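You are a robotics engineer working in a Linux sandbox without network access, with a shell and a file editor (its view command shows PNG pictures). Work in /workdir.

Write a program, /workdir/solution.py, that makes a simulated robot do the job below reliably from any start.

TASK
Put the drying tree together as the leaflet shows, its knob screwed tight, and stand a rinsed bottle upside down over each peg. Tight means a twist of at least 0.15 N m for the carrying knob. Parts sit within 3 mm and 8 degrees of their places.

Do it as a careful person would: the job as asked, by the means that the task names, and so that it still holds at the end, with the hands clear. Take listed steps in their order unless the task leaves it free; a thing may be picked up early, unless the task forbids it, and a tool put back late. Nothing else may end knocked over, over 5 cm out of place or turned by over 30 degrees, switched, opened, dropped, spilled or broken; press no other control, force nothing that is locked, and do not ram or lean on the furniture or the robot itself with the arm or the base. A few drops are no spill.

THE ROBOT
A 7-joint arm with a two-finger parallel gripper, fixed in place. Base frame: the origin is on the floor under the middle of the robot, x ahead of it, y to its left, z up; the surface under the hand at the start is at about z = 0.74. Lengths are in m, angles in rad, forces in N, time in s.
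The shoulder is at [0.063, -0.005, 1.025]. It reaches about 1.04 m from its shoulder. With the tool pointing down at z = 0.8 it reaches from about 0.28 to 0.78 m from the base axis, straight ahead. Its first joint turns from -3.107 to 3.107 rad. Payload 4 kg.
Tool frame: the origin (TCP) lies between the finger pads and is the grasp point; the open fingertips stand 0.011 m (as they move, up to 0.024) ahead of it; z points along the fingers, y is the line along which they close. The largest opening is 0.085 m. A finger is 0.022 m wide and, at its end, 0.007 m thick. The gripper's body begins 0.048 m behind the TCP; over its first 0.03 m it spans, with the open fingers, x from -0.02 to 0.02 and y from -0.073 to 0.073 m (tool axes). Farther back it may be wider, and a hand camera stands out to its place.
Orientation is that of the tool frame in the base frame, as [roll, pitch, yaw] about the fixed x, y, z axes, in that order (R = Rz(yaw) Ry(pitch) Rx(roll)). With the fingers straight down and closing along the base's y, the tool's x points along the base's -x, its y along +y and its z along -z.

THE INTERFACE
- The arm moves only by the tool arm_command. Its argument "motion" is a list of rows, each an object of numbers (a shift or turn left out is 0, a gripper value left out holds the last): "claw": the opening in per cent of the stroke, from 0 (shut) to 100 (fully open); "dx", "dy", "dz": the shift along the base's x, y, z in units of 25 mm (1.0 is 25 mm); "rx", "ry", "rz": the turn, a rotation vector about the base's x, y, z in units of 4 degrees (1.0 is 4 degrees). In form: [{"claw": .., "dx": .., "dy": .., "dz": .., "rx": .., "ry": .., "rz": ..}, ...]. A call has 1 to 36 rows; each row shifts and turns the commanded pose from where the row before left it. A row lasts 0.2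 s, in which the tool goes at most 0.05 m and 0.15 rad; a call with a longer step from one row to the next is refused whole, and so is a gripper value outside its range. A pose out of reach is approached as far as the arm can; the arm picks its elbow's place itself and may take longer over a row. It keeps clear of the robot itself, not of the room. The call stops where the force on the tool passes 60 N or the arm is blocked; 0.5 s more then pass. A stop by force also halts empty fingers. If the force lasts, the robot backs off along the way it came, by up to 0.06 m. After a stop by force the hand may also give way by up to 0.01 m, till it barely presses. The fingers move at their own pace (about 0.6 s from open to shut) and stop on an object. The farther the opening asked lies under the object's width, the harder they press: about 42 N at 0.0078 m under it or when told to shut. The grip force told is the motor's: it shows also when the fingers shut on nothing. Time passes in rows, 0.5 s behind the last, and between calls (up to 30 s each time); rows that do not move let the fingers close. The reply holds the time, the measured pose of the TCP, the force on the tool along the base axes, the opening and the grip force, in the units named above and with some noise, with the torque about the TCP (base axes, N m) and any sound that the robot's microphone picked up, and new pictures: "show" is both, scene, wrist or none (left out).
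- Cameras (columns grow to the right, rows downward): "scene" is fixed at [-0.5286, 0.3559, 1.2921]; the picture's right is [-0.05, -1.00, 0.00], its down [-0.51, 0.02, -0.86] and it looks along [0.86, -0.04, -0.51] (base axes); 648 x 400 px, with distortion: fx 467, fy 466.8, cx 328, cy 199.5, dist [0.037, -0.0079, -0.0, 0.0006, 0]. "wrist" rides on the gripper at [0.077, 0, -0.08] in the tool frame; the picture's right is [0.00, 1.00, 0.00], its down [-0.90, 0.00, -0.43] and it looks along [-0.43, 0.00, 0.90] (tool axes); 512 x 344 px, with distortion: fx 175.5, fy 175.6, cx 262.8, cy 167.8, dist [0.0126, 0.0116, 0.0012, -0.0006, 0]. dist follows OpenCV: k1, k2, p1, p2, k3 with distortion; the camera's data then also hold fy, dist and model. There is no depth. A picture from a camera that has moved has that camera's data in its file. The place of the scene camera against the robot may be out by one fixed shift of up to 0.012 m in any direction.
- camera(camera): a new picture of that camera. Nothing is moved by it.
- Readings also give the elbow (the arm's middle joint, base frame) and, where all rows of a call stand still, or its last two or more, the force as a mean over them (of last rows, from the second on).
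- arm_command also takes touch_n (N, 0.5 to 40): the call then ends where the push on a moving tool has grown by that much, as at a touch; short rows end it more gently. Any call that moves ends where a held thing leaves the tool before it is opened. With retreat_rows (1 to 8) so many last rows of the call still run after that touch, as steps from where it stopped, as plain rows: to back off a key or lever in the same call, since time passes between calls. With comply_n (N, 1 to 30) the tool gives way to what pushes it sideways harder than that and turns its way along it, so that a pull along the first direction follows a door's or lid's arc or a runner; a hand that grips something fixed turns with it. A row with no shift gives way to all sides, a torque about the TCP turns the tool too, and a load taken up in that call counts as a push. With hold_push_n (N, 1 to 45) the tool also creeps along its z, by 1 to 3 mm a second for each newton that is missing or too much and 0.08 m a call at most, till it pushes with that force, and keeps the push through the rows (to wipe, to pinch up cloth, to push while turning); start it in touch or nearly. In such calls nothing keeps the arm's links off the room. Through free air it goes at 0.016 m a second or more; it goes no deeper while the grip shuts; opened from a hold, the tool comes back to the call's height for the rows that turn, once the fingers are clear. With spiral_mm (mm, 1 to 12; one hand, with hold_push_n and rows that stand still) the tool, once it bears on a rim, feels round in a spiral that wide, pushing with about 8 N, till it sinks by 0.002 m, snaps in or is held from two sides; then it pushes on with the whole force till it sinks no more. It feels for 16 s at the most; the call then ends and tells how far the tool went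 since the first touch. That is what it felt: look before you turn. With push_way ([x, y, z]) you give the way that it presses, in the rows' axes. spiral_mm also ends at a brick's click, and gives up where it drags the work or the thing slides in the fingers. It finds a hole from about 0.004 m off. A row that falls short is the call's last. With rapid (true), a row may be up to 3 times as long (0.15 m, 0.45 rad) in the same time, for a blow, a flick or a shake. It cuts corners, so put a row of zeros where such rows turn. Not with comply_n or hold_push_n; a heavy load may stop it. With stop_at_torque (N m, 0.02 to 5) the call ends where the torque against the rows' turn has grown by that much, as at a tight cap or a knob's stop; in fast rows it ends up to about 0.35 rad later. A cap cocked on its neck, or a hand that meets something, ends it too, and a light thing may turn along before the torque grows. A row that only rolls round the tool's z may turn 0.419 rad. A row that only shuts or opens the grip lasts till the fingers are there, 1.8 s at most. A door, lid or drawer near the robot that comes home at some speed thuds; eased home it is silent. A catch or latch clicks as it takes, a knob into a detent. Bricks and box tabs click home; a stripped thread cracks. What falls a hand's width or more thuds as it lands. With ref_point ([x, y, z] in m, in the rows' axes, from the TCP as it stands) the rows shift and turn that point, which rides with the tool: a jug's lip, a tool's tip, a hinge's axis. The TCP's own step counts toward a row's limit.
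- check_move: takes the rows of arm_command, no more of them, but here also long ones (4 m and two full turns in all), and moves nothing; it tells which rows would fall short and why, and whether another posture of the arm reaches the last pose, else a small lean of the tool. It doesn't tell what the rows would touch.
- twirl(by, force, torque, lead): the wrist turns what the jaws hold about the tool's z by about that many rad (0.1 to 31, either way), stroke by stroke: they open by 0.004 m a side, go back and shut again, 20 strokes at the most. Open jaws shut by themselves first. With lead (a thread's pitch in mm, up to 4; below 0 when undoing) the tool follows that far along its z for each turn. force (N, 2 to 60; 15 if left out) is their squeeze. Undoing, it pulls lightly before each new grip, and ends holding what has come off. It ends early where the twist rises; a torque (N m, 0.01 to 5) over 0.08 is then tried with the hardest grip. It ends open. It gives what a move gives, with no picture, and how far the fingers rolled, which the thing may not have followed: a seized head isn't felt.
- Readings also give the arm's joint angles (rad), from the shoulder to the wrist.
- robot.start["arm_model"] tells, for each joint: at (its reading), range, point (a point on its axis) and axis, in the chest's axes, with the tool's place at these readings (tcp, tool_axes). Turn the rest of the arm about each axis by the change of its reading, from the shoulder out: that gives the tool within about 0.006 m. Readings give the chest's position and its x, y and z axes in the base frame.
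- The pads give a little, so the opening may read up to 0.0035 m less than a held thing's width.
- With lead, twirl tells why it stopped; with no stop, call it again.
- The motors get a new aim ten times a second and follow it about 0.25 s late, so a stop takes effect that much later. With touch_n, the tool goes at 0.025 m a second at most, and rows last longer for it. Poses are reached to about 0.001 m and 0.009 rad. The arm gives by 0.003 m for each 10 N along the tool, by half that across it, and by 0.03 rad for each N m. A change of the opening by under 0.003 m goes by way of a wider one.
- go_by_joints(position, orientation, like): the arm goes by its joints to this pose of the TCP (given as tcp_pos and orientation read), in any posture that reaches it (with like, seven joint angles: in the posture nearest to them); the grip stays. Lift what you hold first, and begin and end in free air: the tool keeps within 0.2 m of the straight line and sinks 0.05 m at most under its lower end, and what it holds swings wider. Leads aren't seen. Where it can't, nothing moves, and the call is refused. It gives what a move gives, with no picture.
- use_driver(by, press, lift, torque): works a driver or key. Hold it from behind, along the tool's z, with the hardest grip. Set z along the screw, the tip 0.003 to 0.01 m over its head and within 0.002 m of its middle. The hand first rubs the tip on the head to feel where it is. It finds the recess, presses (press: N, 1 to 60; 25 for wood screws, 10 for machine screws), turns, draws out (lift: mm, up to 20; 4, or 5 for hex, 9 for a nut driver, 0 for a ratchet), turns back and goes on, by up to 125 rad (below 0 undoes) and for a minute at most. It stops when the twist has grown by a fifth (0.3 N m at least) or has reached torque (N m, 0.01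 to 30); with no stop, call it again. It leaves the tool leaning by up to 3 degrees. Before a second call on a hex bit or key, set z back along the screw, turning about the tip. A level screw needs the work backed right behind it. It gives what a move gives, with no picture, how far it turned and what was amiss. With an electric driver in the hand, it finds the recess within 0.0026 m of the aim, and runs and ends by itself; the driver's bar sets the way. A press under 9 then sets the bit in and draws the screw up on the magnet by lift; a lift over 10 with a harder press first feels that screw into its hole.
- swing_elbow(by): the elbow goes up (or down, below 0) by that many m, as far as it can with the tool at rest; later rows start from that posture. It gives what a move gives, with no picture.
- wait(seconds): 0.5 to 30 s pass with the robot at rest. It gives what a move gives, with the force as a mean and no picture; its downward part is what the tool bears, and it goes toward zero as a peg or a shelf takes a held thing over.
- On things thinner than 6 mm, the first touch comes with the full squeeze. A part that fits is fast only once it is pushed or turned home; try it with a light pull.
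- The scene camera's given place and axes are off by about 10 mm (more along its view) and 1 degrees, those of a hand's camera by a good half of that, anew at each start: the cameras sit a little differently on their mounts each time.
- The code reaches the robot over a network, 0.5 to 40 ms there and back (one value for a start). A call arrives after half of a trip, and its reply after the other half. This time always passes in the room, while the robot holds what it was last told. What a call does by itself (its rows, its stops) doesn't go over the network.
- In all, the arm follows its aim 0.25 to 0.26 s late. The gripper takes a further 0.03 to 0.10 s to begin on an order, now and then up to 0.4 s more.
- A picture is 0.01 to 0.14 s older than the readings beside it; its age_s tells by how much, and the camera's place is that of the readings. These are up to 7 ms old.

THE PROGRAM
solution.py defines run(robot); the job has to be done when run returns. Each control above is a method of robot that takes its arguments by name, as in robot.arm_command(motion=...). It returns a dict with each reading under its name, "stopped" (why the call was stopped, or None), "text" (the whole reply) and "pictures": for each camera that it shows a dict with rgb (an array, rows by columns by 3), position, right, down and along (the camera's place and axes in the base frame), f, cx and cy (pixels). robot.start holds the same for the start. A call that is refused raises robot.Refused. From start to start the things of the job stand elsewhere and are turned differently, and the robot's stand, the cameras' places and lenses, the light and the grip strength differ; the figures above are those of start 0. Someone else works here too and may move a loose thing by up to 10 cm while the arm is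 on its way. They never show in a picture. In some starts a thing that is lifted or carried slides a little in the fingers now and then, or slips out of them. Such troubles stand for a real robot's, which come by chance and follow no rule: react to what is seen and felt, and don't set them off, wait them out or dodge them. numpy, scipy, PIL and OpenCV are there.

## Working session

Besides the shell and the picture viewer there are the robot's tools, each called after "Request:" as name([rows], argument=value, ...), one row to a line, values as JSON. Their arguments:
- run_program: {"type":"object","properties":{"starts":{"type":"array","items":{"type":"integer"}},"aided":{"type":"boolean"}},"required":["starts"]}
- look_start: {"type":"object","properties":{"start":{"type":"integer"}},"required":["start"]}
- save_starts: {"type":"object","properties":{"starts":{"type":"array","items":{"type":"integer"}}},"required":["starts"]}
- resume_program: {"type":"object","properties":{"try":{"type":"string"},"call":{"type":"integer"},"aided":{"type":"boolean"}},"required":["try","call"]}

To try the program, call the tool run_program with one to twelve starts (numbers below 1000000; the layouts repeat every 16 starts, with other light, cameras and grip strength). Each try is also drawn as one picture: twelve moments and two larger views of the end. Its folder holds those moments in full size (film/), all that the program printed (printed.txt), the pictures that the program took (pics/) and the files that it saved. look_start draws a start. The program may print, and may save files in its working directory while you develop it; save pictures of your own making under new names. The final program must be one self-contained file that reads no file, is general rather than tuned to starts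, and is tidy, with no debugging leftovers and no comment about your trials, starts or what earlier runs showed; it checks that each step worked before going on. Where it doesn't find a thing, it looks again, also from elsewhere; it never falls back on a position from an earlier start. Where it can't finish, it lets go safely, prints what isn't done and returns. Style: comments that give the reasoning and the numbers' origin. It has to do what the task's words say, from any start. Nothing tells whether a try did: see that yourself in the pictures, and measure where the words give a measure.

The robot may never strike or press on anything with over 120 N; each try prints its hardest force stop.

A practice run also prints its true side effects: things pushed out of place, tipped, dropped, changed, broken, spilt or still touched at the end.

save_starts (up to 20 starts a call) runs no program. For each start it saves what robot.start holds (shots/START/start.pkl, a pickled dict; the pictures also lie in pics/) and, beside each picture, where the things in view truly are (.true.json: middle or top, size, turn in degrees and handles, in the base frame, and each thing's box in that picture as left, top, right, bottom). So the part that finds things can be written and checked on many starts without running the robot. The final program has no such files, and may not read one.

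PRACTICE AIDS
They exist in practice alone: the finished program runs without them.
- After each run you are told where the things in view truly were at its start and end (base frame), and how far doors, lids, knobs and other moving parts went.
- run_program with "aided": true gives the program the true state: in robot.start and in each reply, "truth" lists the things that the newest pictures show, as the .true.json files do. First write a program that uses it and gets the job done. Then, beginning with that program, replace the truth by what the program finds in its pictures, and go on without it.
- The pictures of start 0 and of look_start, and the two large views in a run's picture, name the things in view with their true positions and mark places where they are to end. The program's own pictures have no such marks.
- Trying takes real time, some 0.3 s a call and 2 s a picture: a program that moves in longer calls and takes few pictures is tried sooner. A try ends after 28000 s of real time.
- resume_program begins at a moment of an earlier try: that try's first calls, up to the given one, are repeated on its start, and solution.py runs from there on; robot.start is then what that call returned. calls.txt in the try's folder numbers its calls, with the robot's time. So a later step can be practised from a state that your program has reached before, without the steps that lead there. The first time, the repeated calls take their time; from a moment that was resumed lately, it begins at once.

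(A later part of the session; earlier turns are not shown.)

Request:
run_program(starts=[500033,500055,500087,500109,500024,500102,500022,500080], aided=true)

```text
start 500033: the program ran to its end; ended at 921 s after 383 calls; force stops 0; side effects: none; picture: runs/030_start500033/film.png
truly, at the start (base frame, m): drip dish middle [0.443, 0.279, 0.821], turned -51.0 degrees; large peg star middle [0.283, 0.683, 0.771], turned -132.0 degrees; spacer sleeve middle [0.67, 0.18, 0.775], turned 142.0 degrees; small peg star middle [0.429, 0.576, 0.771], turned -131.0 degrees; rinsed bottle middle [0.128, 0.565, 0.764], turned -44.0 degrees; rinsed bottle middle [0.171, 0.524, 0.764], turned -44.0 degrees; rinsed bottle middle [0.215, 0.483, 0.764], turned -44.0 degrees; rinsed bottle middle [0.258, 0.441, 0.764], turned -44.0 degrees; rinsed bottle middle [0.55, 0.101, 0.764], turned -44.0 degrees; rinsed bottle middle [0.593, 0.059, 0.764], turned -44.0 degrees; rinsed bottle middle [0.636, 0.017, 0.764], turned -44.0 degrees; rinsed bottle middle [0.679, -0.025, 0.764], turned -44.0 degrees; carrying knob middle [0.756, 0.052, 0.774], turned 53.0 degrees; bottle tray middle [0.614, 0.038, 0.747], turned -44.0 degrees
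truly, at the end (base frame, m): drip dish middle [0.443, 0.279, 0.821], turned -51.0 degrees; large peg star middle [0.443, 0.279, 0.793], turned 128.0 degrees; spacer sleeve middle [0.444, 0.279, 0.827], turned -141.0 degrees; small peg star middle [0.443, 0.279, 0.893], turned -142.0 degrees; rinsed bottle middle [0.36, 0.287, 0.825], turned -130.0 degrees; rinsed bottle middle [0.477, 0.305, 0.925], turned -74.0 degrees; rinsed bottle middle [0.409, 0.252, 0.925], turned -95.0 degrees; rinsed bottle middle [0.416, 0.313, 0.925], turned -127.0 degrees; rinsed bottle middle [0.47, 0.245, 0.925], turned 14.0 degrees; rinsed bottle middle [0.434, 0.195, 0.825], turned 14.0 degrees; rinsed bottle middle [0.454, 0.363, 0.825], turned -127.0 degrees; rinsed bottle middle [0.53, 0.268, 0.825], turned 24.0 degrees; carrying knob middle [0.443, 0.279, 0.921], turned 0.0 degrees; bottle tray middle [0.615, 0.038, 0.747], turned -44.0 degrees
[39] Trouble: the large peg star is no longer where it was
real 932s, sim 921s, 383 calls
[383] The tree and its bottles are up.

start 500055: the program ran to its end; ended at 1032 s after 394 calls; force stops 0; side effects: none; picture: runs/030_start500055/film.png
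truly, at the start (base frame, m): drip dish middle [0.453, 0.361, 0.821], turned -45.0 degrees; large peg star middle [0.283, 0.715, 0.771], turned -144.0 degrees; spacer sleeve middle [0.726, -0.032, 0.775], turned -101.0 degrees; small peg star middle [0.477, 0.59, 0.771], turned 22.0 degrees; rinsed bottle middle [0.109, 0.611, 0.764], turned -46.0 degrees; rinsed bottle middle [0.151, 0.568, 0.764], turned -46.0 degrees; rinsed bottle middle [0.192, 0.524, 0.764], turned -46.0 degrees; rinsed bottle middle [0.234, 0.481, 0.764], turned -46.0 degrees; rinsed bottle middle [0.522, 0.187, 0.764], turned -47.0 degrees; rinsed bottle middle [0.563, 0.143, 0.764], turned -47.0 degrees; rinsed bottle middle [0.603, 0.099, 0.764], turned -47.0 degrees; rinsed bottle middle [0.644, 0.055, 0.764], turned -47.0 degrees; carrying knob middle [0.7, 0.189, 0.774], turned -1.0 degrees; bottle tray middle [0.583, 0.121, 0.747], turned -47.0 degrees
truly, at the end (base frame, m): drip dish middle [0.452, 0.361, 0.821], turned -45.0 degrees; large peg star middle [0.452, 0.361, 0.793], turned -134.0 degrees; spacer sleeve middle [0.453, 0.361, 0.827], turned -45.0 degrees; small peg star middle [0.453, 0.361, 0.893], turned 45.0 degrees; rinsed bottle middle [0.538, 0.364, 0.825], turned 17.0 degrees; rinsed bottle middle [0.452, 0.447, 0.825], turned -119.0 degrees; rinsed bottle middle [0.484, 0.392, 0.925], turned -73.0 degrees; rinsed bottle middle [0.485, 0.329, 0.925], turned 9.0 degrees; rinsed bottle middle [0.422, 0.391, 0.925], turned -104.0 degrees; rinsed bottle middle [0.422, 0.33, 0.925], turned -8.0 degrees; rinsed bottle middle [0.454, 0.277, 0.825], turned -3.0 degrees; rinsed bottle middle [0.367, 0.36, 0.825], turned -98.0 degrees; carrying knob middle [0.452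, 0.361, 0.921], turned -61.0 degrees; bottle tray middle [0.583, 0.121, 0.747], turned -47.0 degrees
[148] Trouble: the knob is not tight, 1 mm over its seat (the arm has no room for the strokes)
real 1027s, sim 1032s, 394 calls
[394] The tree and its bottles are up.

start 500087: the program ran to its end; ended at 1181 s after 477 calls; force stops 0; side effects: none; picture: runs/030_start500087/film.png
truly, at the start (base frame, m): drip dish middle [0.453, 0.361, 0.821], turned -45.0 degrees; large peg star middle [0.283, 0.715, 0.771], turned -144.0 degrees; spacer sleeve middle [0.726, -0.032, 0.775], turned -101.0 degrees; small peg star middle [0.477, 0.59, 0.771], turned 22.0 degrees; rinsed bottle middle [0.109, 0.611, 0.764], turned -46.0 degrees; rinsed bottle middle [0.151, 0.568, 0.764], turned -46.0 degrees; rinsed bottle middle [0.192, 0.524, 0.764], turned -46.0 degrees; rinsed bottle middle [0.233, 0.481, 0.764], turned -46.0 degrees; rinsed bottle middle [0.522, 0.187, 0.764], turned -47.0 degrees; rinsed bottle middle [0.563, 0.143, 0.764], turned -47.0 degrees; rinsed bottle middle [0.603, 0.099, 0.764], turned -47.0 degrees; rinsed bottle middle [0.644, 0.055, 0.764], turned -47.0 degrees; carrying knob middle [0.7, 0.189, 0.774], turned -1.0 degrees; bottle tray middle [0.583, 0.121, 0.747], turned -47.0 degrees
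truly, at the end (base frame, m): drip dish middle [0.42, 0.433, 0.821], turned -44.0 degrees; large peg star middle [0.42, 0.434, 0.793], turned -135.0 degrees; spacer sleeve middle [0.42, 0.434, 0.827], turned -47.0 degrees; small peg star middle [0.42, 0.434, 0.893], turned 45.0 degrees; rinsed bottle middle [0.42, 0.52, 0.825], turned -125.0 degrees; rinsed bottle middle [0.505, 0.437, 0.825], turned 26.0 degrees; rinsed bottle middle [0.451, 0.466, 0.925], turned -58.0 degrees; rinsed bottle middle [0.39, 0.464, 0.925], turned -99.0 degrees; rinsed bottle middle [0.451, 0.402, 0.925], turned 37.0 degrees; rinsed bottle middle [0.388, 0.404, 0.925], turned -9.0 degrees; rinsed bottle middle [0.335, 0.433, 0.825], turned -75.0 degrees; rinsed bottle middle [0.42, 0.349, 0.825], turned 24.0 degrees; carrying knob middle [0.42, 0.433, 0.921], turned -54.0 degrees; bottle tray middle [0.583, 0.121, 0.747], turned -47.0 degrees
real 1113s, sim 1181s, 477 calls
[477] The tree and its bottles are up.

start 500109: the program ran to its end; ended at 918 s after 380 calls; force stops 0; side effects: none; picture: runs/030_start500109/film.png
truly, at the start (base frame, m): drip dish middle [0.398, -0.033, 0.821], turned -90.0 degrees; large peg star middle [0.583, 0.294, 0.771], turned -46.0 degrees; spacer sleeve middle [0.504, -0.185, 0.775], turned -172.0 degrees; small peg star middle [0.611, 0.038, 0.771], turned 13.0 degrees; rinsed bottle middle [0.347, 0.383, 0.764], turned -90.0 degrees; rinsed bottle middle [0.348, 0.323, 0.764], turned -90.0 degrees; rinsed bottle middle [0.348, 0.263, 0.764], turned -90.0 degrees; rinsed bottle middle [0.349, 0.203, 0.764], turned -90.0 degrees; rinsed bottle middle [0.368, -0.21, 0.764], turned -90.0 degrees; rinsed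 bottle middle [0.368, -0.27, 0.764], turned -90.0 degrees; rinsed bottle middle [0.368, -0.33, 0.764], turned -90.0 degrees; rinsed bottle middle [0.368, -0.39, 0.764], turned -90.0 degrees; carrying knob middle [0.488, -0.36, 0.774], turned 62.0 degrees; drying tree leaflet middle [0.632, -0.282, 0.873], turned -90.0 degrees; bottle tray middle [0.348, 0.293, 0.747], turned -90.0 degrees
truly, at the end (base frame, m): drip dish middle [0.398, -0.033, 0.821], turned -90.0 degrees; large peg star middle [0.399, -0.033, 0.793], turned -92.0 degrees; spacer sleeve middle [0.399, -0.033, 0.827], turned 179.0 degrees; small peg star middle [0.398, -0.033, 0.893], turned 0.0 degrees; rinsed bottle middle [0.339, 0.03, 0.825], turned -173.0 degrees; rinsed bottle middle [0.336, -0.093, 0.825], turned -9.0 degrees; rinsed bottle middle [0.355, -0.032, 0.925], turned -5.0 degrees; rinsed bottle middle [0.396, 0.011, 0.925], turned -147.0 degrees; rinsed bottle middle [0.398, -0.078, 0.925], turned -26.0 degrees; rinsed bottle middle [0.442, -0.034, 0.925], turned 160.0 degrees; rinsed bottle middle [0.461, 0.025, 0.825], turned 177.0 degrees; rinsed bottle middle [0.458, -0.097, 0.825], turned -18.0 degrees; carrying knob middle [0.398, -0.033, 0.921], turned 81.0 degrees; drying tree leaflet middle [0.632, -0.282, 0.873], turned -90.0 degrees
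real 903s, sim 918s, 380 calls
[380] The tree and its bottles are up.

start 500024: the program ran to its end; ended at 3321 s after 1367 calls; force stops 0; side effects: none; picture: runs/030_start500024/film.png
truly, at the start (base frame, m): drip dish middle [0.317, 0.395, 0.821], turned -44.0 degrees; large peg star middle [0.189, 0.76, 0.771], turned -44.0 degrees; spacer sleeve middle [0.489, 0.332, 0.775], turned 81.0 degrees; small peg star middle [0.335, 0.661, 0.771], turned -19.0 degrees; rinsed bottle middle [0.041, 0.633, 0.764], turned -49.0 degrees; rinsed bottle middle [0.08, 0.587, 0.764], turned -49.0 degrees; rinsed bottle middle [0.119, 0.542, 0.764], turned -49.0 degrees; rinsed bottle middle [0.158, 0.496, 0.764], turned -49.0 degrees; rinsed bottle middle [0.408, 0.235, 0.764], turned -45.0 degrees; rinsed bottle middle [0.451, 0.192, 0.764], turned -45.0 degrees; rinsed bottle middle [0.493, 0.15, 0.764], turned -45.0 degrees; carrying knob middle [0.4, 0.526, 0.774], turned 133.0 degrees; bottle tray middle [0.099, 0.565, 0.747], turned -49.0 degrees; strainer cup middle [-0.148, 0.778, 0.771], turned -45.0 degrees
truly, at the end (base frame, m): drip dish middle [0.317, 0.394, 0.821], turned -44.0 degrees; large peg star middle [0.317, 0.394, 0.793], turned -44.0 degrees; small peg star middle [0.339, 0.658, 0.771], turned -18.0 degrees; rinsed bottle middle [0.041, 0.633, 0.764], turned -49.0 degrees; rinsed bottle middle [0.08, 0.587, 0.764], turned -49.0 degrees; rinsed bottle middle [0.119, 0.542, 0.764], turned -49.0 degrees; rinsed bottle middle [0.158, 0.496, 0.764], turned -49.0 degrees; rinsed bottle middle [0.408, 0.235, 0.764], turned -45.0 degrees; rinsed bottle middle [0.451, 0.192, 0.764], turned -45.0 degrees; rinsed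 bottle middle [0.493, 0.15, 0.764], turned -45.0 degrees; rinsed bottle middle [0.536, 0.108, 0.764], turned -45.0 degrees; carrying knob middle [0.4, 0.526, 0.774], turned 133.0 degrees; bottle tray middle [0.099, 0.565, 0.747], turned -49.0 degrees
[143] Trouble: the small peg star caught 9 mm over its seat
[228] Trouble: the drip dish was not found
[312] Trouble: the drip dish was not found
[397] Trouble: the drip dish was not found
[486] Trouble: the drip dish was not found
[568] Trouble: the drip dish was not found
[662] Trouble: the drip dish was not found
[757] Trouble: the drip dish was not found
[854] Trouble: the drip dish was not found
[950] Trouble: the drip dish was not found
[1054] Trouble: the drip dish was not found
[1149] Trouble: the drip dish was not found
[1254] Trouble: the drip dish was not found
[1357] Trouble: the drip dish was not found
real 2924s, sim 3321s, 1367 calls
[1367] Not done: 1 x small peg star not in place; 8 x bottle not in place; 1 x carrying knob not in place; knob not tight

start 500102: the program ran to its end; ended at 992 s after 415 calls; force stops 0; side effects: none; picture: runs/030_start500102/film.png
truly, at the start (base frame, m): drip dish middle [0.346, 0.467, 0.821], turned -45.0 degrees; large peg star middle [0.294, 0.777, 0.771], turned -96.0 degrees; spacer sleeve middle [0.504, 0.39, 0.775], turned 72.0 degrees; small peg star middle [0.468, 0.651, 0.771], turned -64.0 degrees; rinsed bottle middle [0.064, 0.708, 0.764], turned -58.0 degrees; rinsed bottle middle [0.095, 0.657, 0.764], turned -58.0 degrees; rinsed bottle middle [0.127, 0.606, 0.764], turned -58.0 degrees; rinsed bottle middle [0.158, 0.555, 0.764], turned -58.0 degrees; rinsed bottle middle [0.431, 0.29, 0.764], turned -44.0 degrees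; rinsed bottle middle [0.474, 0.248, 0.764], turned -44.0 degrees; rinsed bottle middle [0.517, 0.207, 0.764], turned -44.0 degrees; rinsed bottle middle [0.56, 0.165, 0.764], turned -44.0 degrees; carrying knob middle [0.656, 0.088, 0.774], turned -161.0 degrees; bottle tray middle [0.111, 0.631, 0.747], turned -58.0 degrees
truly, at the end (base frame, m): drip dish middle [0.346, 0.467, 0.821], turned -45.0 degrees; large peg star middle [0.346, 0.467, 0.793], turned -46.0 degrees; spacer sleeve middle [0.346, 0.467, 0.827], turned 134.0 degrees; small peg star middle [0.346, 0.467, 0.893], turned -47.0 degrees; rinsed bottle middle [0.344, 0.382, 0.825], turned -20.0 degrees; rinsed bottle middle [0.349, 0.553, 0.825], turned -118.0 degrees; rinsed bottle middle [0.261, 0.469, 0.825], turned -115.0 degrees; rinsed bottle middle [0.376, 0.433, 0.925], turned 18.0 degrees; rinsed bottle middle [0.317, 0.498, 0.925], turned -118.0 degrees; rinsed bottle middle [0.315, 0.437, 0.925], turned -4.0 degrees; rinsed bottle middle [0.377, 0.498, 0.925], turned -38.0 degrees; carrying knob middle [0.346, 0.467, 0.921], turned -110.0 degrees; bottle tray middle [0.113, 0.629, 0.747], turned -58.0 degrees
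real 952s, sim 992s, 415 calls
[415] The tree and its bottles are up.

start 500022: the program ran to its end; ended at 937 s after 378 calls; force stops 0; side effects: none; picture: runs/030_start500022/film.png
truly, at the start (base frame, m): drip dish middle [0.346, 0.467, 0.821], turned -45.0 degrees; large peg star middle [0.294, 0.777, 0.771], turned -96.0 degrees; spacer sleeve middle [0.504, 0.39, 0.775], turned 72.0 degrees; small peg star middle [0.468, 0.651, 0.771], turned -64.0 degrees; rinsed bottle middle [0.064, 0.708, 0.764], turned -58.0 degrees; rinsed bottle middle [0.095, 0.657, 0.764], turned -58.0 degrees; rinsed bottle middle [0.127, 0.606, 0.764], turned -58.0 degrees; rinsed bottle middle [0.158, 0.555, 0.764], turned -58.0 degrees; rinsed bottle middle [0.431, 0.29, 0.764], turned -44.0 degrees; rinsed bottle middle [0.474, 0.248, 0.764], turned -44.0 degrees; rinsed bottle middle [0.517, 0.207, 0.764], turned -44.0 degrees; rinsed bottle middle [0.56, 0.165, 0.764], turned -44.0 degrees; carrying knob middle [0.656, 0.088, 0.774], turned -161.0 degrees; bottle tray middle [0.495, 0.228, 0.747], turned -44.0 degrees
truly, at the end (base frame, m): drip dish middle [0.347, 0.467, 0.821], turned -45.0 degrees; large peg star middle [0.346, 0.466, 0.793], turned -43.0 degrees; spacer sleeve middle [0.347, 0.467, 0.827], turned 48.0 degrees; small peg star middle [0.346, 0.467, 0.893], turned -44.0 degrees; rinsed bottle middle [0.349, 0.38, 0.825], turned -14.0 degrees; rinsed bottle middle [0.343, 0.553, 0.825], turned -111.0 degrees; rinsed bottle middle [0.432, 0.47, 0.825], turned 32.0 degrees; rinsed bottle middle [0.26, 0.462, 0.825], turned -109.0 degrees; rinsed bottle middle [0.377, 0.436, 0.925], turned 22.0 degrees; rinsed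 bottle middle [0.313, 0.498, 0.925], turned -114.0 degrees; rinsed bottle middle [0.315, 0.435, 0.925], turned -1.0 degrees; rinsed bottle middle [0.377, 0.499, 0.925], turned -41.0 degrees; carrying knob middle [0.347, 0.467, 0.921], turned -121.0 degrees; bottle tray middle [0.496, 0.227, 0.747], turned -44.0 degrees
real 915s, sim 937s, 378 calls
[378] The tree and its bottles are up.

start 500080: the program ran to its end; ended at 914 s after 375 calls; force stops 0; side effects: none; picture: runs/030_start500080/film.png
truly, at the start (base frame, m): drip dish middle [0.311, 0.361, 0.821], turned -45.0 degrees; large peg star middle [0.203, 0.646, 0.771], turned -65.0 degrees; spacer sleeve middle [0.593, 0.169, 0.775], turned 123.0 degrees; small peg star middle [0.437, 0.526, 0.771], turned -61.0 degrees; rinsed bottle middle [-0.031, 0.601, 0.764], turned -46.0 degrees; rinsed bottle middle [0.011, 0.558, 0.764], turned -46.0 degrees; rinsed bottle middle [0.052, 0.515, 0.764], turned -46.0 degrees; rinsed bottle middle [0.094, 0.472, 0.764], turned -46.0 degrees; rinsed bottle middle [0.408, 0.157, 0.764], turned -36.0 degrees; rinsed bottle middle [0.457, 0.122, 0.764], turned -36.0 degrees; rinsed bottle middle [0.505, 0.086, 0.764], turned -36.0 degrees; rinsed bottle middle [0.553, 0.05, 0.764], turned -36.0 degrees; carrying knob middle [0.527, 0.267, 0.774], turned -148.0 degrees; bottle tray middle [0.481, 0.104, 0.747], turned -36.0 degrees; drying tree leaflet middle [0.669, 0.308, 0.873], turned -45.0 degrees
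truly, at the end (base frame, m): drip dish middle [0.311, 0.361, 0.821], turned -45.0 degrees; large peg star middle [0.312, 0.361, 0.793], turned -44.0 degrees; spacer sleeve middle [0.311, 0.361, 0.827], turned 135.0 degrees; small peg star middle [0.311, 0.361, 0.893], turned -44.0 degrees; rinsed bottle middle [0.311, 0.447, 0.825], turned -122.0 degrees; rinsed bottle middle [0.313, 0.275, 0.825], turned 14.0 degrees; rinsed bottle middle [0.341, 0.392, 0.925], turned 69.0 degrees; rinsed bottle middle [0.343, 0.331, 0.925], turned -2.0 degrees; rinsed bottle middle [0.278, 0.392, 0.925], turned -137.0 degrees; rinsed bottle middle [0.281, 0.33, 0.925], turned 17.0 degrees; rinsed bottle middle [0.225, 0.359, 0.825], turned -128.0 degrees; carrying knob middle [0.311, 0.361, 0.921], turned -134.0 degrees; bottle tray middle [0.481, 0.104, 0.747], turned -36.0 degrees; drying tree leaflet middle [0.669, 0.308, 0.873], turned -45.0 degrees
real 894s, sim 914s, 375 calls
[375] The tree and its bottles are up.
```

```bash
cd /workdir && grep -n "" runs/030_start500024/log.txt | sed -n '/TAKE large/,/ 175 /p' | cut -c1-230 | sed -n '1,400p' | awk 'NR>18' | head -210
```

```text
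52:  TREE drip d [ 0.5 -0.9  0. ] lean 0.0/0 yaw -5.9 132/1.00
53:  44 126s arm_c   touch d [ -0.5  -0.7 -24.2] res [-0.3 -0.2 -0.1  0.3 -0.4  0.1] z209.3 F [0.8, -0.5, -0.3] w14.5 
54:  45 127s arm_c  pic  d [0.  0.  0.2] z209.5 F [0.0, 0.0, -0.71] w14.5 
55:  HELD large  [ 1.2 -0.3 -1.3] lean 0.4/1 yaw 0.2 601/0.87 cl 0.64/0.68 change [-0.1 -0.2 -0.1  0.1  0.   0. ] 
56:  TREE drip d [ 0.4 -1.1  0. ] lean 0.0/0 yaw -5.9 156/1.00
57:  46 128s arm_c   touch d [  0.6   0.7 -16.8] res [ 0.4  0.5 -0.5 -0.2  0.3 -0.4] z192.7 F [-0.3, -1.0, -0.9] w14.5 
58:  47 129s arm_c   touch d [-1.1 -0.4 -6.6] res [-0.7  0.1 -0.1  0.2  0.2  0. ] z186.1 F [-0.4, 0.1, -0.1] w14.5 
59:  48 131s arm_c   touch d [ 1.3  0.6 -9.3] res [ 0.6  0.7  3.6  0.1 -0.3  0.1] z176.8 F [-0.4, 0.0, -0.2] w14.5 stopped in row 3: the force on the tool changed by as much as was asked; the commanded pose now lies on the ro stop
60:  49 132s arm_c claw0   d [0.  0.1 0. ] z176.8 F [0.09, 0.47, -0.24] w14.5 
61:  50 132s arm_c  pic  d [0. 0. 0.] z176.8 F [0.17, 0.03, -0.65] w14.5 
62:  HELD large  [ 0.9  0.4 -0.7] lean 0.6/1 yaw 0.3 590/0.85 cl 0.62/0.68 change [ 0.  -0.1 -0.5 -0.3  0.2 -0.1] 
63:  TREE drip d [ 0.8 -1.  -0. ] lean 0.0/0 yaw -5.9 180/1.00
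64:  51 134s arm_c    d [-0.1 -1.1  2. ] res [-0.7 -0.7  0.  -0.  -0.2  0.1] z178.8 F [0.5, 0.6, -1.0] w14.5 
65:  52 135s arm_c   touch d [ 0.8  0.7 -3.1] res [ 0.1 -0.   2.4  0.4  0.   0.1] z175.7 F [-0.1, 0.1, 0.4] w14.2 stopped in row 2: the force on the tool changed by as much as was asked; the commanded pose now lies on the ro stopp
66:  53 136s arm_c claw0   d [ 0.1 -0.2  0.4] z176.1 F [0.53, 1.03, 0.64] w14.2 
67:  54 136s arm_c  pic  d [ 0.  -0.1  0. ] z176.1 F [1.14, 1.96, 0.88] w14.2 
68:  HELD large  [ 0.3  0.  -1.7] lean 0.9/1 yaw -0.5 593/0.83 cl 0.61/0.68 change [ 1.2  0.1 -1.2 -0.2  0.6 -0.4] 
69:  TREE drip d [ 0.7 -1.  -0.1] lean 0.0/0 yaw -5.9 180/1.00
70:  55 138s arm_c    d [0.  1.2 1.5] res [-0.5  0.3 -0.5 -0.3  0.2  0.4] z177.6 F [0.1, 1.2, 0.8] w14.2 
71:  56 139s arm_c   touch d [ 1.  -0.6 -3.1] res [ 0.5 -0.3  1.7  0.4 -0.2 -0.1] z174.5 F [-0.3, 0.0, 1.2] w14.2 stopped in row 1: the force on the tool changed by as much as was asked; the commanded pose now lies on the ro stopp
72:  57 139s arm_c claw0   d [0.  0.  0.1] z174.6 F [-0.39, 0.08, 1.21] w14.2 
73:  58 140s arm_c  pic  d [0. 0. 0.] z174.6 F [0.13, 0.18, 0.99] w14.2 
74:  HELD large  [ 0.4  0.4 -1.7] lean 1.2/2 yaw -0.0 589/0.76 cl 0.61/0.68 change [ 2.1 -1.1 -0.8  0.2  1.2 -0.9] 
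75:  TREE drip d [ 0.5 -1.  -0.1] lean 0.0/0 yaw -5.9 185/1.00
76:  59 141s arm_c    d [-1.3  0.5  1.8] res [ 0.5  2.2 -0.2 -0.   0.3 -0. ] z176.4 F [2.0, 4.1, -1.4] w14.2 
77:  60 142s arm_c   touch d [-0.1 -0.3 -1.4] res [ 0.4  1.9  2.4  0.5 -0.4  0.1] z175.0 F [1.2, 6.3, 2.7] w14.2 
78:  61 144s arm_c   touch d [  2.   -1.4 -11.9] res [  2.4   0.5 101.5   1.3  -1.1  -0.1] z163.1 F [1.8, -0.7, 2.0] w14.3 stopped in row 5: the force on the tool changed by as much as was asked; the commanded pose now lies on the
79:  62 144s arm_c claw0   d [-0.2  0.1  0. ] z163.1 F [2.27, -0.37, 1.71] w14.3 
80:  63 145s arm_c  pic  d [ 0.   0.  -0.1] z163.0 F [2.58, -0.09, 1.35] w14.3 
81:  HELD large  [ 0.9  0.5 -1.8] lean 10.8/11 yaw 0.4 592/0.78 cl 0.57/0.68 change [ 4.9 -0.  -8.9 -0.5 10.6 -1.4] SLID
82:  TREE drip d [ 0.7 -0.6 -0.1] lean 0.0/0 yaw -5.8 193/1.00
83:  64 148s arm_c    d [-1.   2.8  3.3] res [-2.   2.8  1.3  0.6  0.1  0.7] z166.3 F [-0.9, 3.8, 2.9] w14.3 
84:  65 150s arm_c   touch d [ 2.1 -0.3 -5.1] res [ 0.1  2.5 99.3  0.7 -0.3  0.3] z161.2 F [1.9, 2.8, 3.0] w14.3 stopped in row 4: the force on the tool changed by as much as was asked; the commanded pose now lies on the ro stoppe
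85:  66 150s arm_c claw0   d [0.1 0.1 0.3] z161.5 F [2.5, 3.69, 1.94] w14.3 
86:  67 151s arm_c  pic  d [0. 0. 0.] z161.5 F [2.11, 4.34, 1.84] w14.3 
87:  HELD large  [ 1.7  0.8 -1.4] lean 9.8/9 yaw -0.2 589/0.75 cl 0.60/0.68 change [ 6.3 -2.9 -8.3  0.1  9.4 -3.3] SLID
88:  TREE drip d [ 0.7 -0.5 -0.2] lean 0.0/0 yaw -5.8 182/1.00
89:  68 155s arm_c    d [-2.8  2.1  2.1] res [-3.2  1.2  0.1 -0.   0.2  0.4] z163.6 F [-0.9, 5.6, 0.7] w14.3 
90:  69 160s arm_c   touch d [   4.2   -0.1 -101.5] res [ 1.   1.1  0.8  0.3 -0.1  0. ] z62.1 F [-2.3, 9.0, 4.0] w14.3 
91:  70 161s arm_c   touch d [-0.4 -0.1 -4.5] res [ 0.6  1.   0.3 -0.1  0.2 -0.3] z57.6 F [-1.2, 9.5, 3.6] w14.3 
92:  71 162s arm_c  pic  d [ 0.   0.  -0.2] z57.4 F [-1.3, 9.84, 2.9] w14.3 
93:  HELD large  [ 2.8  0.6 -2.5] lean 1.6/1 yaw -0.7 538/0.66 cl 0.54/0.68 change [ 7.7 -5.3 -1.4 -1.4  1.5 -6.2] SLID
94:  TREE drip d [ 1.1 -0.2 -0.2] lean 0.0/0 yaw -5.8 168/0.88
95:  72 166s arm_c claw32   d [-0.2 -0.1 -0.6] z56.8 F [-0.12, 0.5, 0.14] w26.9 
96:  73 170s arm_c    d [ -0.1  -6.3 173. ] res [-0.1 -6.3 -3.1 -1.  -0.4 -0.5] z229.8 F [0.2, 0.1, -0.2] w26.9 
97:  74 170s arm_c  pic  d [ 0.2  0.1 -0.4] z229.4 F [0.02, -0.01, -0.01] w26.9 
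98:  TREE drip d [ 0.5 -0.3 -0.3] lean 0.0/0 yaw -5.8 173/1.00 large  [ 0.1 -0.5 -0.5] lean 0.1/0 yaw 0.3 274/1.00
99:  TRACK large  [ 0.1 -0.5 -0.6] lean 0.2/0 yaw 0.3 274/1.00 off [-0.3 -0.3 -0.4]
100:TAKE spacer sleeve [489.7 330.9 775. ] lean 0 real 278s
101:  75 176s arm_c claw47   d [0. 0. 0.] z229.4 F [0.03, -0.43, -0.31] w40.0 
102:  76 179s go_by    d [172.5  27.5 -77.9] q [0.66, 0.69, 0.01, 1.38, -0.0, 1.08, 0.39] z151.5 F [-0.3, -0.5, 0.4] w40.0 
103:  77 180s arm_c  pic  d [-0.1  0.   0.3] z151.8 F [0.3, -0.11, 0.06] w40.0 
104:  TRACK spacer [ 0.9 -0.7  0.1] lean 0.1/0 yaw 9.0 59/1.00
105:  SETTLE spacer [ 0.9 -0.8  0. ] lean 0.0/0 yaw 9.0 59/1.00
106:  79 181s arm_c    d [ 0.  -0.2 -1.4] res [-0.2 -0.1 -0.9 -0.1 -0.  -0. ] z150.4 F [-0.3, 0.5, 0.2] w40.0 
107:  80 185s arm_c   touch d [  0.8   0.2 -79.6] res [ 0.6  0.1 -0.5  0.3 -0.1 -0. ] z70.8 F [0.4, 0.2, 0.3] w40.0 
108:  81 186s arm_c claw0   d [-0.1 -0.1  1. ] z71.8 F [0.07, 0.21, 0.78] w28.0 
109:  82 187s arm_c  pic  d [ 0.  -0.1  0. ] z71.8 F [0.29, 0.43, 1.24] w28.0 
110:  83 189s arm_c    d [-0.6 -0.2 78.8] res [-0.6 -0.2  0.2  0.   0.   0. ] z150.6 F [-0.5, 0.2, -0.7] w28.0 
111:  SEEMING [-0.1  0.6  0.4 -0.   0.1 -1.3] 0.89
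112:PUT at [ 0.  0. 52.] slant 0 camz 0.01
113:  84 191s go_by    d [-189.9   36.7  163.4] q [0.96, 0.31, -0.04, 1.45, 0.01, 1.37, 0.96] z314.0 F [0.8, 0.1, -0.2] w28.0 
114:  85 192s go_by    d [ 17.6  26.5 -45.6] q [0.96, 0.42, -0.04, 1.45, 0.02, 1.27, 0.95] z268.4 F [0.1, -0.3, -0.5] w28.0 
115:  86 193s arm_c  pic  d [-0.1 -0.1  0.4] z268.8 F [0.06, 0.12, -0.22] w28.0 
116:  HELD spacer [ 0.9 -0.3 -0.1] lean 0.1/0 yaw -2.1 67/0.96 cl 0.78/0.89 change [-0.1  0.2  0.1  0.1  0.1 -1. ] 
117:  TREE drip d [ 0.6 -0.3 -0.2] lean 0.0/0 yaw -5.8 165/1.00 large  [ 0.2 -0.6 -0.6] lean 0.3/0 yaw 0.2 218/0.98
118:  87 195s arm_c   touch d [  1.   -0.2 -25.6] res [ 1.4 -0.2 -0.4 -0.   0.1  0.2] z243.2 F [-1.2, -1.0, -0.5] w28.0 
119:  88 196s arm_c  pic  d [0.  0.  0.3] z243.5 F [0.08, 0.06, 0.27] w28.0 
120:  HELD spacer [ 0.9 -0.7 -0.2] lean 0.2/0 yaw -2.6 67/0.90 cl 0.70/0.89 change [-0.2  0.  -0.1 -0.  -0.2 -0. ] 
121:  TREE drip d [ 0.6 -0.5 -0.2] lean 0.0/0 yaw -5.8 178/1.00 large  [ 0.3 -0.9 -0.7] lean 0.4/0 yaw 0.3 224/1.00
122:  89 198s arm_c   touch d [ -2.6   0.8 -16.1] res [-1.3  0.7 -0.1 -0.1 -0.1  0.2] z227.4 F [-0.1, 0.6, -1.1] w28.0 
123:  90 199s arm_c   touch d [ 1.6 -0.7 -8.3] res [ 0.3  0.  -1.4 -0.2  0.1 -0.3] z219.1 F [-0.1, -0.6, 0.1] w28.0 
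124:  91 200s arm_c   touch d [ -0.2  -0.3 -10.6] res [ 0.1 -0.3  1.   0.4 -0.  -0.2] z208.5 F [-0.6, 0.1, -0.7] w28.0 
125:  92 204s arm_c   touch d [ -0.1   0.5 -81.5] res [-0.   0.2  0.5  0.1  0.   0.5] z127.0 F [0.8, 2.5, 0.3] w28.0 
126:  93 206s arm_c   touch d [ 0.   0.1 -3.2] res [-0.   0.3  1.3  0.1 -0.   0.1] z123.8 F [-0.3, 4.1, 1.3] w28.0 
127:  94 206s arm_c  pic  d [0. 0. 0.] z123.8 F [0.3, 2.94, 1.67] w28.0 
128:  HELD spacer [0.5 0.3 0.2] lean 0.3/0 yaw -2.8 28/0.64 cl 0.62/0.89 change [ 0.5  0.1 -0.1 -0.2  0.1  1.1] 
129:  TREE drip d [ 0.8 -0.2 -0.2] lean 0.0/0 yaw -5.8 245/1.00 large  [ 0.3 -0.2 -0.9] lean 0.3/0 yaw 0.2 343/0.88
130:  95 208s arm_c claw47   d [-0.2 -1.3 -1.2] z122.6 F [-0.19, 0.73, 0.69] w40.5 
131:  96 211s arm_c    d [  0.6   0.4 147.4] res [ 0.6  0.4  1.6  0.1  0.  -0. ] z270.0 F [-0.3, -0.1, 0.1] w40.5 
132:  97 211s arm_c  pic  d [ 0.   0.  -0.5] z269.5 F [-0.08, -0.02, -0.05] w40.5 
133:  TREE drip d [ 0.6 -0.4 -0.2] lean 0.0/0 yaw -5.8 181/1.00 large  [ 0.2 -0.5 -0.9] lean 0.4/0 yaw 0.1 219/0.99
134:  TRACK spacer [ 0.5 -0.3 -0.2] lean 0.1/0 yaw -1.8 19/0.84 off [-0.1  0.1 -0. ]
135:TAKE small peg star [335.3 659.9 771. ] lean 0 real 325s
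136:  98 214s arm_c claw32   d [0.  0.  0.1] z269.6 F [-0.01, -0.13, -0.22] w27.6 
137:  99 217s go_by    d [   3.3  225.1 -152.1] q [1.17, 1.04, 0.0, 0.75, -0.0, 1.35, 0.33] z117.5 F [1.3, -0.6, -0.6] w27.6 
138:  100 217s arm_c  pic  d [-0.4  0.2  0.1] z117.6 F [0.06, 0.0, 0.02] w27.6 
139:  TRACK small  [ 0.2 -0.6 -0.4] lean 0.3/0 yaw -0.1 301/0.98
140:  SETTLE small  [ 0.2 -0.7 -0. ] lean 0.0/0 yaw -0.1 301/0.98
141:  102 219s arm_c    d [ 1.4 -0.5  1.4] res [ 1.  -0.6  1.1  0.1 -0.  -0. ] z119.0 F [-0.2, 0.2, 0.3] w27.6 
142:  103 222s arm_c   touch d [ -1.5   0.3 -82.3] res [-0.5 -0.3 -1.2 -0.  -0.  -0. ] z36.7 F [0.6, 0.6, 0.6] w27.6 
143:  104 224s arm_c claw0   d [0.1 0.2 0.3] z37.0 F [-0.29, -0.1, 0.57] w14.3 
144:  105 224s arm_c  pic  d [0. 0. 0.] z37.0 F [0.06, 0.03, 0.73] w14.3 
145:  106 226s arm_c    d [-0.9  1.6 82.1] res [-0.9  1.6  0.1  0.   0.   0. ] z119.1 F [-0.1, -0.5, -0.4] w14.3 
146:  SEEMING [ 0.2  0.7 -0.   0.1 -0.   0.1] 0.79
147:PUT at [  0.   0. 122.] slant 0 camz -0.00
148:  107 229s go_by    d [ -35.8 -255.4  174.2] q [1.0, 0.3, -0.02, 1.53, 0.0, 1.31, -0.06] z293.3 F [1.3, 1.3, -1.1] w14.3 
149:  108 230s go_by    d [  0.4   0.  -59.4] q [1.0, 0.36, -0.03, 1.66, 0.01, 1.13, -0.07] z233.9 F [0.1, 0.6, 0.2] w14.3 
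150:  109 231s arm_c  pic  d [-0.2  0.1 -0.3] z233.6 F [-0.06, -0.17, -0.04] w14.3 
151:  HELD small  [ 0.6 -0.8 -1. ] lean 0.2/0 yaw -0.2 512/0.86 cl 0.67/0.79 change [ 0.4  0.9  0.5  0.1 -0.1  0.4] 
152:  TREE drip d [ 0.5 -0.7 -0.2] lean 0.0/0 yaw -5.8 142/1.00 large  [ 0.3 -0.9 -1. ] lean 0.5/0 yaw 0.3 89/1.00
153:  110 235s arm_c   touch d [ -1.2  -0.1 -25. ] res [-0.3  0.  -0.7  0.3  0.2  0. ] z208.6 F [-0.2, 0.8, -0.1] w14.3 
154:  111 236s arm_c  pic  d [0.  0.2 0.4] z209.0 F [0.41, 0.15, -0.1] w14.3 
155:  HELD small  [ 1.1 -0.3 -1. ] lean 0.4/1 yaw -0.6 492/0.79 cl 0.62/0.79 change [ 0.  -0.2 -0.4  0.  -0.  -0.2] 
156:  TREE drip d [ 0.7 -0.6 -0.1] lean 0.0/0 yaw -5.8 160/1.00 large  [ 0.3 -0.4 -0.9] lean 0.5/0 yaw 0.3 106/0.99
157:  112 240s arm_c   touch d [  0.4  -0.2 -15.8] res [ 0.  -0.   0.4 -0.3 -0.2 -0.3] z193.2 F [-0.1, -0.4, 0.0] w14.3 
158:  113 241s arm_c   touch d [ 0.   0.1 -7.7] res [ 0.   0.1 -0.3  0.1 -0.2 -0. ] z185.5 F [0.8, 0.0, -0.5] w14.3 
159:  114 242s arm_c   touch d [ 0.  -0.3 -7.8] res [ 0.  -0.2  4.9  0.2 -0.2  0.1] z177.7 F [0.4, -0.7, -0.3] w14.3 stopped in row 3: the force on the tool changed by as much as was asked; the commanded pose now lies on the ro st
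160:  115 243s arm_c claw0   d [0.  0.2 0. ] z177.7 F [0.21, 0.03, -0.45] w14.3 
161:  116 244s arm_c  pic  d [0. 0. 0.] z177.7 F [0.05, -0.08, -0.39] w14.3 
162:  HELD small  [ 0.4 -0.8 -0.5] lean 1.2/2 yaw -0.5 475/0.79 cl 0.60/0.79 change [ 0.1 -0.1 -0.6  0.1  1.  -0.2] 
163:  TREE drip d [ 0.5 -0.5 -0.1] lean 0.0/0 yaw -5.8 175/1.00 large  [ 0.1 -0.3 -1. ] lean 0.4/0 yaw 0.2 148/0.99
164:  117 247s arm_c    d [1.3 0.2 1.8] res [ 0.2 -0.3 -0.2 -0.1  0.2  0.3] z179.5 F [0.3, 0.7, 0.0] w14.3 
165:  118 248s arm_c   touch d [-0.7  0.  -2.1] res [-0.5 -0.3  4.5 -0.   0.3  0.4] z177.4 F [0.8, -0.2, 0.2] w14.1 stopped in row 2: the force on the tool changed by as much as was asked; the commanded pose now lies on the ro sto
166:  119 249s arm_c claw0   d [-0.1  0.2  1.1] z178.5 F [0.24, 0.0, -0.28] w14.1 
167:  120 250s arm_c  pic  d [ 0.  -0.1 -0.1] z178.4 F [-0.04, 0.06, -0.39] w14.1 
168:  HELD small  [ 0.8 -0.9 -0.5] lean 0.6/1 yaw -0.8 473/0.83 cl 0.63/0.79 change [ 0.3 -0.1 -0.4 -0.1  0.7 -0.2] 
169:  TREE drip d [ 0.5 -0.8 -0.1] lean 0.0/0 yaw -5.8 151/1.00 large  [ 0.1 -0.5 -1.1] lean 0.5/0 yaw 0.2 146/0.98
170:  121 253s arm_c    d [-0.9  1.6  1.5] res [ 0.2  0.8 -0.5 -0.  -0.1  0. ] z179.9 F [-0.2, 0.3, 0.3] w14.1 
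171:  122 254s arm_c   touch d [ 1.  -0.2 -1.3] res [ 1.2  0.6  5.5 -0.  -0.1  0. ] z178.6 F [0.0, -0.1, 0.4] w14.1 stopped in row 2: the force on the tool changed by as much as was asked; the commanded pose now lies on the ro sto
172:  123 255s arm_c claw0   d [-0.5 -0.1  0. ] z178.6 F [0.77, -0.37, 0.42] w14.1 
173:  124 256s arm_c  pic  d [ 0.1 -0.1  0. ] z178.6 F [0.34, -0.51, 0.22] w14.1 
174:  HELD small  [ 1.1 -0.6 -0.7] lean 1.0/2 yaw -0.8 487/0.80 cl 0.62/0.79 change [ 0.4 -0.3 -0.9 -0.1  0.9  0. ] 
175:  TREE drip d [ 0.7 -0.4 -0.1] lean 0.0/0 yaw -5.8 148/1.00 large  [ 0.2 -0.3 -1.2] lean 0.5/0 yaw 0.2 142/0.99
176:  125 259s arm_c    d [ 0.1 -1.4  1.7] res [-1.   0.7 -0.3  0.   0.3 -0. ] z180.3 F [1.0, 0.7, -0.4] w14.1 
177:  126 260s arm_c   touch d [ 0.8 -0.5 -3.3] res [-0.2  0.2  4.1  0.3 -0.3  0.2] z177.0 F [-0.5, 0.3, -0.8] w14.1 stopped in row 2: the force on the tool changed by as much as was asked; the commanded pose now lies on the ro st
178:  127 261s arm_c claw0   d [-0.3 -0.3  0.4] z177.4 F [-0.44, 0.86, 0.71] w14.1 
179:  128 261s arm_c  pic  d [0. 0. 0.] z177.4 F [-1.31, 1.94, 1.27] w14.1 
180:  HELD small  [ 0.6 -1.  -0.5] lean 1.0/2 yaw 0.2 486/0.82 cl 0.62/0.79 change [ 0.3 -0.1 -0.9  0.2  0.8 -1. ] 
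181:  TREE drip d [ 0.8 -0.8 -0.1] lean 0.0/0 yaw -5.8 140/1.00 large  [ 0.3 -0.7 -1.2] lean 0.5/0 yaw 0.3 144/0.99
182:  129 265s arm_c    d [0.1 0.7 1.9] res [ 0.8 -0.  -0.1 -0.   0.2  0. ] z179.3 F [-0.9, 0.8, 0.0] w14.1 
183:  130 266s arm_c   touch d [ 0.2  0.4 -3.2] res [1.  0.4 3.5 0.1 0.1 0. ] z176.1 F [0.3, -0.6, 0.0] w14.1 stopped in row 2: the force on the tool changed by as much as was asked; the commanded pose now lies on the ro stopped i
184:  131 267s arm_c claw0   d [-0.1  0.2  0.4] z176.5 F [-0.27, 0.0, -0.13] w14.1 
185:  132 268s arm_c  pic  d [ 0.   0.  -0.1] z176.4 F [0.0, 0.56, 0.01] w14.1 
186:  HELD small  [ 1.1 -0.9 -1.3] lean 1.8/3 yaw -0.8 492/0.72 cl 0.52/0.79 change [ 0.6 -1.1 -1.  -0.1  1.7 -1. ] 
187:  TREE drip d [ 0.8 -0.6 -0.1] lean 0.0/0 yaw -5.8 132/0.99 large  [ 0.4 -0.4 -1.2] lean 0.5/0 yaw 0.2 163/0.99
188:  133 271s arm_c    d [-1.   0.2  2.8] res [ 0.3  0.4  0.8 -0.2  0.1  0.2] z179.2 F [2.4, 1.5, 0.3] w14.1 
189:  134 272s arm_c   touch d [ 0.4 -0.6 -2.6] res [ 0.7 -0.2  3.7 -0.  -0.2  0.2] z176.6 F [0.7, 0.5, 0.4] w14.1 stopped in row 2: the force on the tool changed by as much as was asked; the commanded pose now lies on the ro stop
190:  135 273s arm_c claw0   d [-1.   0.6  0.1] z176.7 F [1.1, 0.4, 0.0] w14.1 
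191:  136 274s arm_c  pic  d [0. 0. 0.] z176.7 F [1.04, 1.03, 0.2] w14.1 
192:  HELD small  [ 0.3  0.  -1. ] lean 3.1/3 yaw -0.6 527/0.82 cl 0.63/0.79 change [ 0.5  0.  -2.2 -0.1  2.9  0. ] SLID
193:  TREE drip d [ 0.4 -0.7 -0.1] lean 0.0/0 yaw -5.8 121/1.00 large  [ 0.  -0.4 -1.2] lean 0.5/0 yaw 0.2 167/0.99
194:  137 277s arm_c    d [1.1 1.1 3.1] res [ 0.5  0.3  1.1  0.2 -0.  -0.3] z179.8 F [1.9, 2.3, 1.0] w14.1 
195:  138 278s arm_c   touch d [ 0.  -0.5 -5.2] res [ 0.5 -0.2  1.7  0.5 -0.1 -0.2] z174.6 F [1.4, 2.0, 2.5] w14.1 
196:  139 279s arm_c   touch d [ 0.4 -0.6 -7.7] res [ 0.9 -0.8  5.  -0.5  0.1  0.3] z166.9 F [2.9, 2.3, -0.5] w14.1 stopped in row 3: the force on the tool changed by as much as was asked; the commanded pose now lies on the ro sto
197:  140 280s arm_c claw0   d [0.  0.  0.3] z167.2 F [4.25, 2.23, 0.57] w14.1 
198:  141 281s arm_c  pic  d [0.  0.  0.1] z167.3 F [3.86, 1.59, 0.93] w14.1 
199:  HELD small  [ 1.4 -0.1 -0.3] lean 11.7/12 yaw -0.5 584/0.78 cl 0.59/0.79 change [ 1.5  0.3 -9.7 -0.5 12.1 -0.2] SLID
200:  TREE drip d [ 0.9 -0.7 -0.1] lean 0.0/0 yaw -5.8 111/1.00 large  [ 0.5 -0.4 -1.1] lean 0.4/0 yaw 0.3 176/0.97
201:  142 284s arm_c    d [2.5 2.8 4.5] res [ 1.6  2.4  2.5  0.9 -0.8  0.1] z171.8 F [6.3, 6.6, 3.3] w14.1 
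202:  143 286s arm_c    d [-3.4 -3.7 60.7] res [-3.4 -3.7 -1.4 -1.1  0.7 -0. ] z232.5 F [-0.4, -0.5, -0.4] w14.1 
203:PRINT Trouble: the small peg star caught 9 mm over its seat
204:  144 289s arm_c    d [ -0.1   0.5 145. ] res [-0.1  0.5 -2.5 -0.1  0.1 -0. ] z377.5 F [-0.5, 0.5, -0.3] w14.1 
205:  145 294s go_by    d [35.  27.9  2. ] q [0.99, 0.38, 0.01, 1.15, -0.01, 1.61, -1.76] z379.5 F [-0.6, 0.5, -0.2] w14.1 
206:  146 295s arm_c  pic  d [-0.1  0.   0.1] z379.6 F [-0.26, -0.16, -0.25] w14.1 
207:  147 305s go_by    d [-0.3  0.3  0.1] q [0.98, 0.38, -0.02, 1.14, 0.01, 1.62, 1.37] z379.7 F [-0.6, 0.9, 0.9] w14.1 
208:  148 306s arm_c  pic  d [0. 0. 0.] z379.7 F [-0.02, -0.14, -0.33] w14.1 
209:  149 307s arm_c    d [1.7 6.7 1.2] res [-0.7  0.1  0.9  0.  -0.   0.1] z380.9 F [0.5, -0.6, 0.5] w14.1 
210:  150 308s arm_c  pic  d [-0.1 -0.1 -0.5] z380.4 F [0.1, 0.28, -0.21] w14.1 
211:  151 312s go_by    d [ 1.  -0.3 -1. ] q [0.98, 0.4, -0.01, 1.12, 0.0, 1.63, 0.4] z379.4 F [-0.3, 0.1, -0.2] w14.1 
212:  152 312s arm_c  pic  d [0. 0. 0.] z379.4 F [0.23, -0.25, -0.39] w14.1 
213:  153 317s go_by    d [ 0.  -0.1  0.1] q [0.99, 0.4, -0.0, 1.12, 0.0, 1.63, -0.78] z379.5 F [0.3, 0.3, -1.7] w14.1 
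214:  154 318s arm_c  pic  d [0. 0. 0.] z379.5 F [-0.02, -0.48, -0.37] w14.1 
215:  155 322s go_by    d [-0.2  0.   0. ] q [1.0, 0.39, 0.02, 1.13, -0.01, 1.62, -1.95] z379.5 F [1.0, 0.3, -0.4] w14.1 
216:  156 323s arm_c  pic  d [ 0.1  0.  -0.1] z379.4 F [-0.04, -0.13, -0.29] w14.1 
217:  157 332s go_by    d [-59.9  40.4   0.7] q [1.16, 0.42, 0.02, 1.09, -0.01, 1.64, 1.06] z380.1 F [-0.7, -0.7, -0.2] w14.1 
218:  158 333s arm_c  pic  d [-0.2  0.1 -0.1] z380.0 F [0.05, 0.05, -0.19] w14.1 
219:  159 336s go_by    d [ 54.9 -45.4  -0.5] q [1.0, 0.38, 0.01, 1.15, -0.0, 1.61, 1.56] z379.5 F [-0.2, -0.3, 0.3] w14.1 
220:  160 336s arm_c  pic  d [0.1 0.1 0.2] z379.7 F [0.09, -0.04, -0.52] w14.1 
221:  161 341s go_by    d [-0.1  0.2 -0.2] q [1.0, 0.38, 0.01, 1.14, -0.0, 1.62, 0.4] z379.5 F [0.5, 0.6, 0.1] w14.1 
222:  162 341s arm_c  pic  d [ 0.1 -0.1  0. ] z379.5 F [0.26, -0.27, -0.54] w14.1 
223:  163 346s go_by    d [ 0.1 -0.2  0. ] q [1.0, 0.38, 0.0, 1.15, -0.0, 1.62, -0.78] z379.5 F [-0.4, 0.4, -1.3] w14.1 
224:  164 346s arm_c  pic  d [0.1 0.  0. ] z379.5 F [0.03, -0.18, -0.13] w14.1 
225:  165 351s go_by    d [-0.4  0.4  0.9] q [1.0, 0.38, 0.01, 1.15, -0.01, 1.61, -1.95] z380.4 F [0.0, 0.6, 0.5] w14.1 
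226:  166 351s arm_c  pic  d [ 0.1 -0.1 -0.1] z380.3 F [-0.08, -0.18, -0.36] w14.1 
227:  167 357s go_by    d [-26.8  73.8   0. ] q [1.14, 0.32, -0.04, 1.27, 0.11, 1.31, -0.4] z380.3 F [-0.5, 0.6, -0.7] w14.1 
228:  168 358s arm_c  pic  d [-0.1  0.1  0. ] z380.3 F [-0.15, 0.3, -0.58] w14.1 
229:  169 363s go_by    d [ 26.9 -74.3  -0.8] q [1.01, 0.38, 0.03, 1.15, -0.01, 1.61, -1.95] z379.5 F [0.0, -0.2, -0.6] w14.1 
230:  170 364s arm_c  pic  d [-0.1  0.1  0.4] z379.9 F [0.1, 0.35, -0.55] w14.1 
231:  171 368s go_by    d [0.1 0.3 0. ] q [0.98, 0.38, -0.03, 1.14, 0.02, 1.62, -0.81] z379.9 F [0.4, -0.3, -0.4] w14.1 
232:  172 369s arm_c  pic  d [0. 0. 0.] z379.9 F [-0.14, -0.36, -0.07] w14.1 
233:  173 373s go_by    d [-0.2 -0.2  0. ] q [0.96, 0.38, -0.06, 1.14, 0.03, 1.62, 0.37] z379.9 F [-0.3, 0.3, -0.4] w14.1 
234:  174 374s arm_c  pic  d [ 0.   0.1 -0.2] z379.7 F [-0.31, -0.03, -0.44] w14.1 
235:  175 378s go_by    d [ 0.2 -0.5  0.2] q [1.0, 0.38, -0.0, 1.15, 0.0, 1.62, 1.56] z379.9 F [0.1, 0.0, 0.5] w14.1 
```

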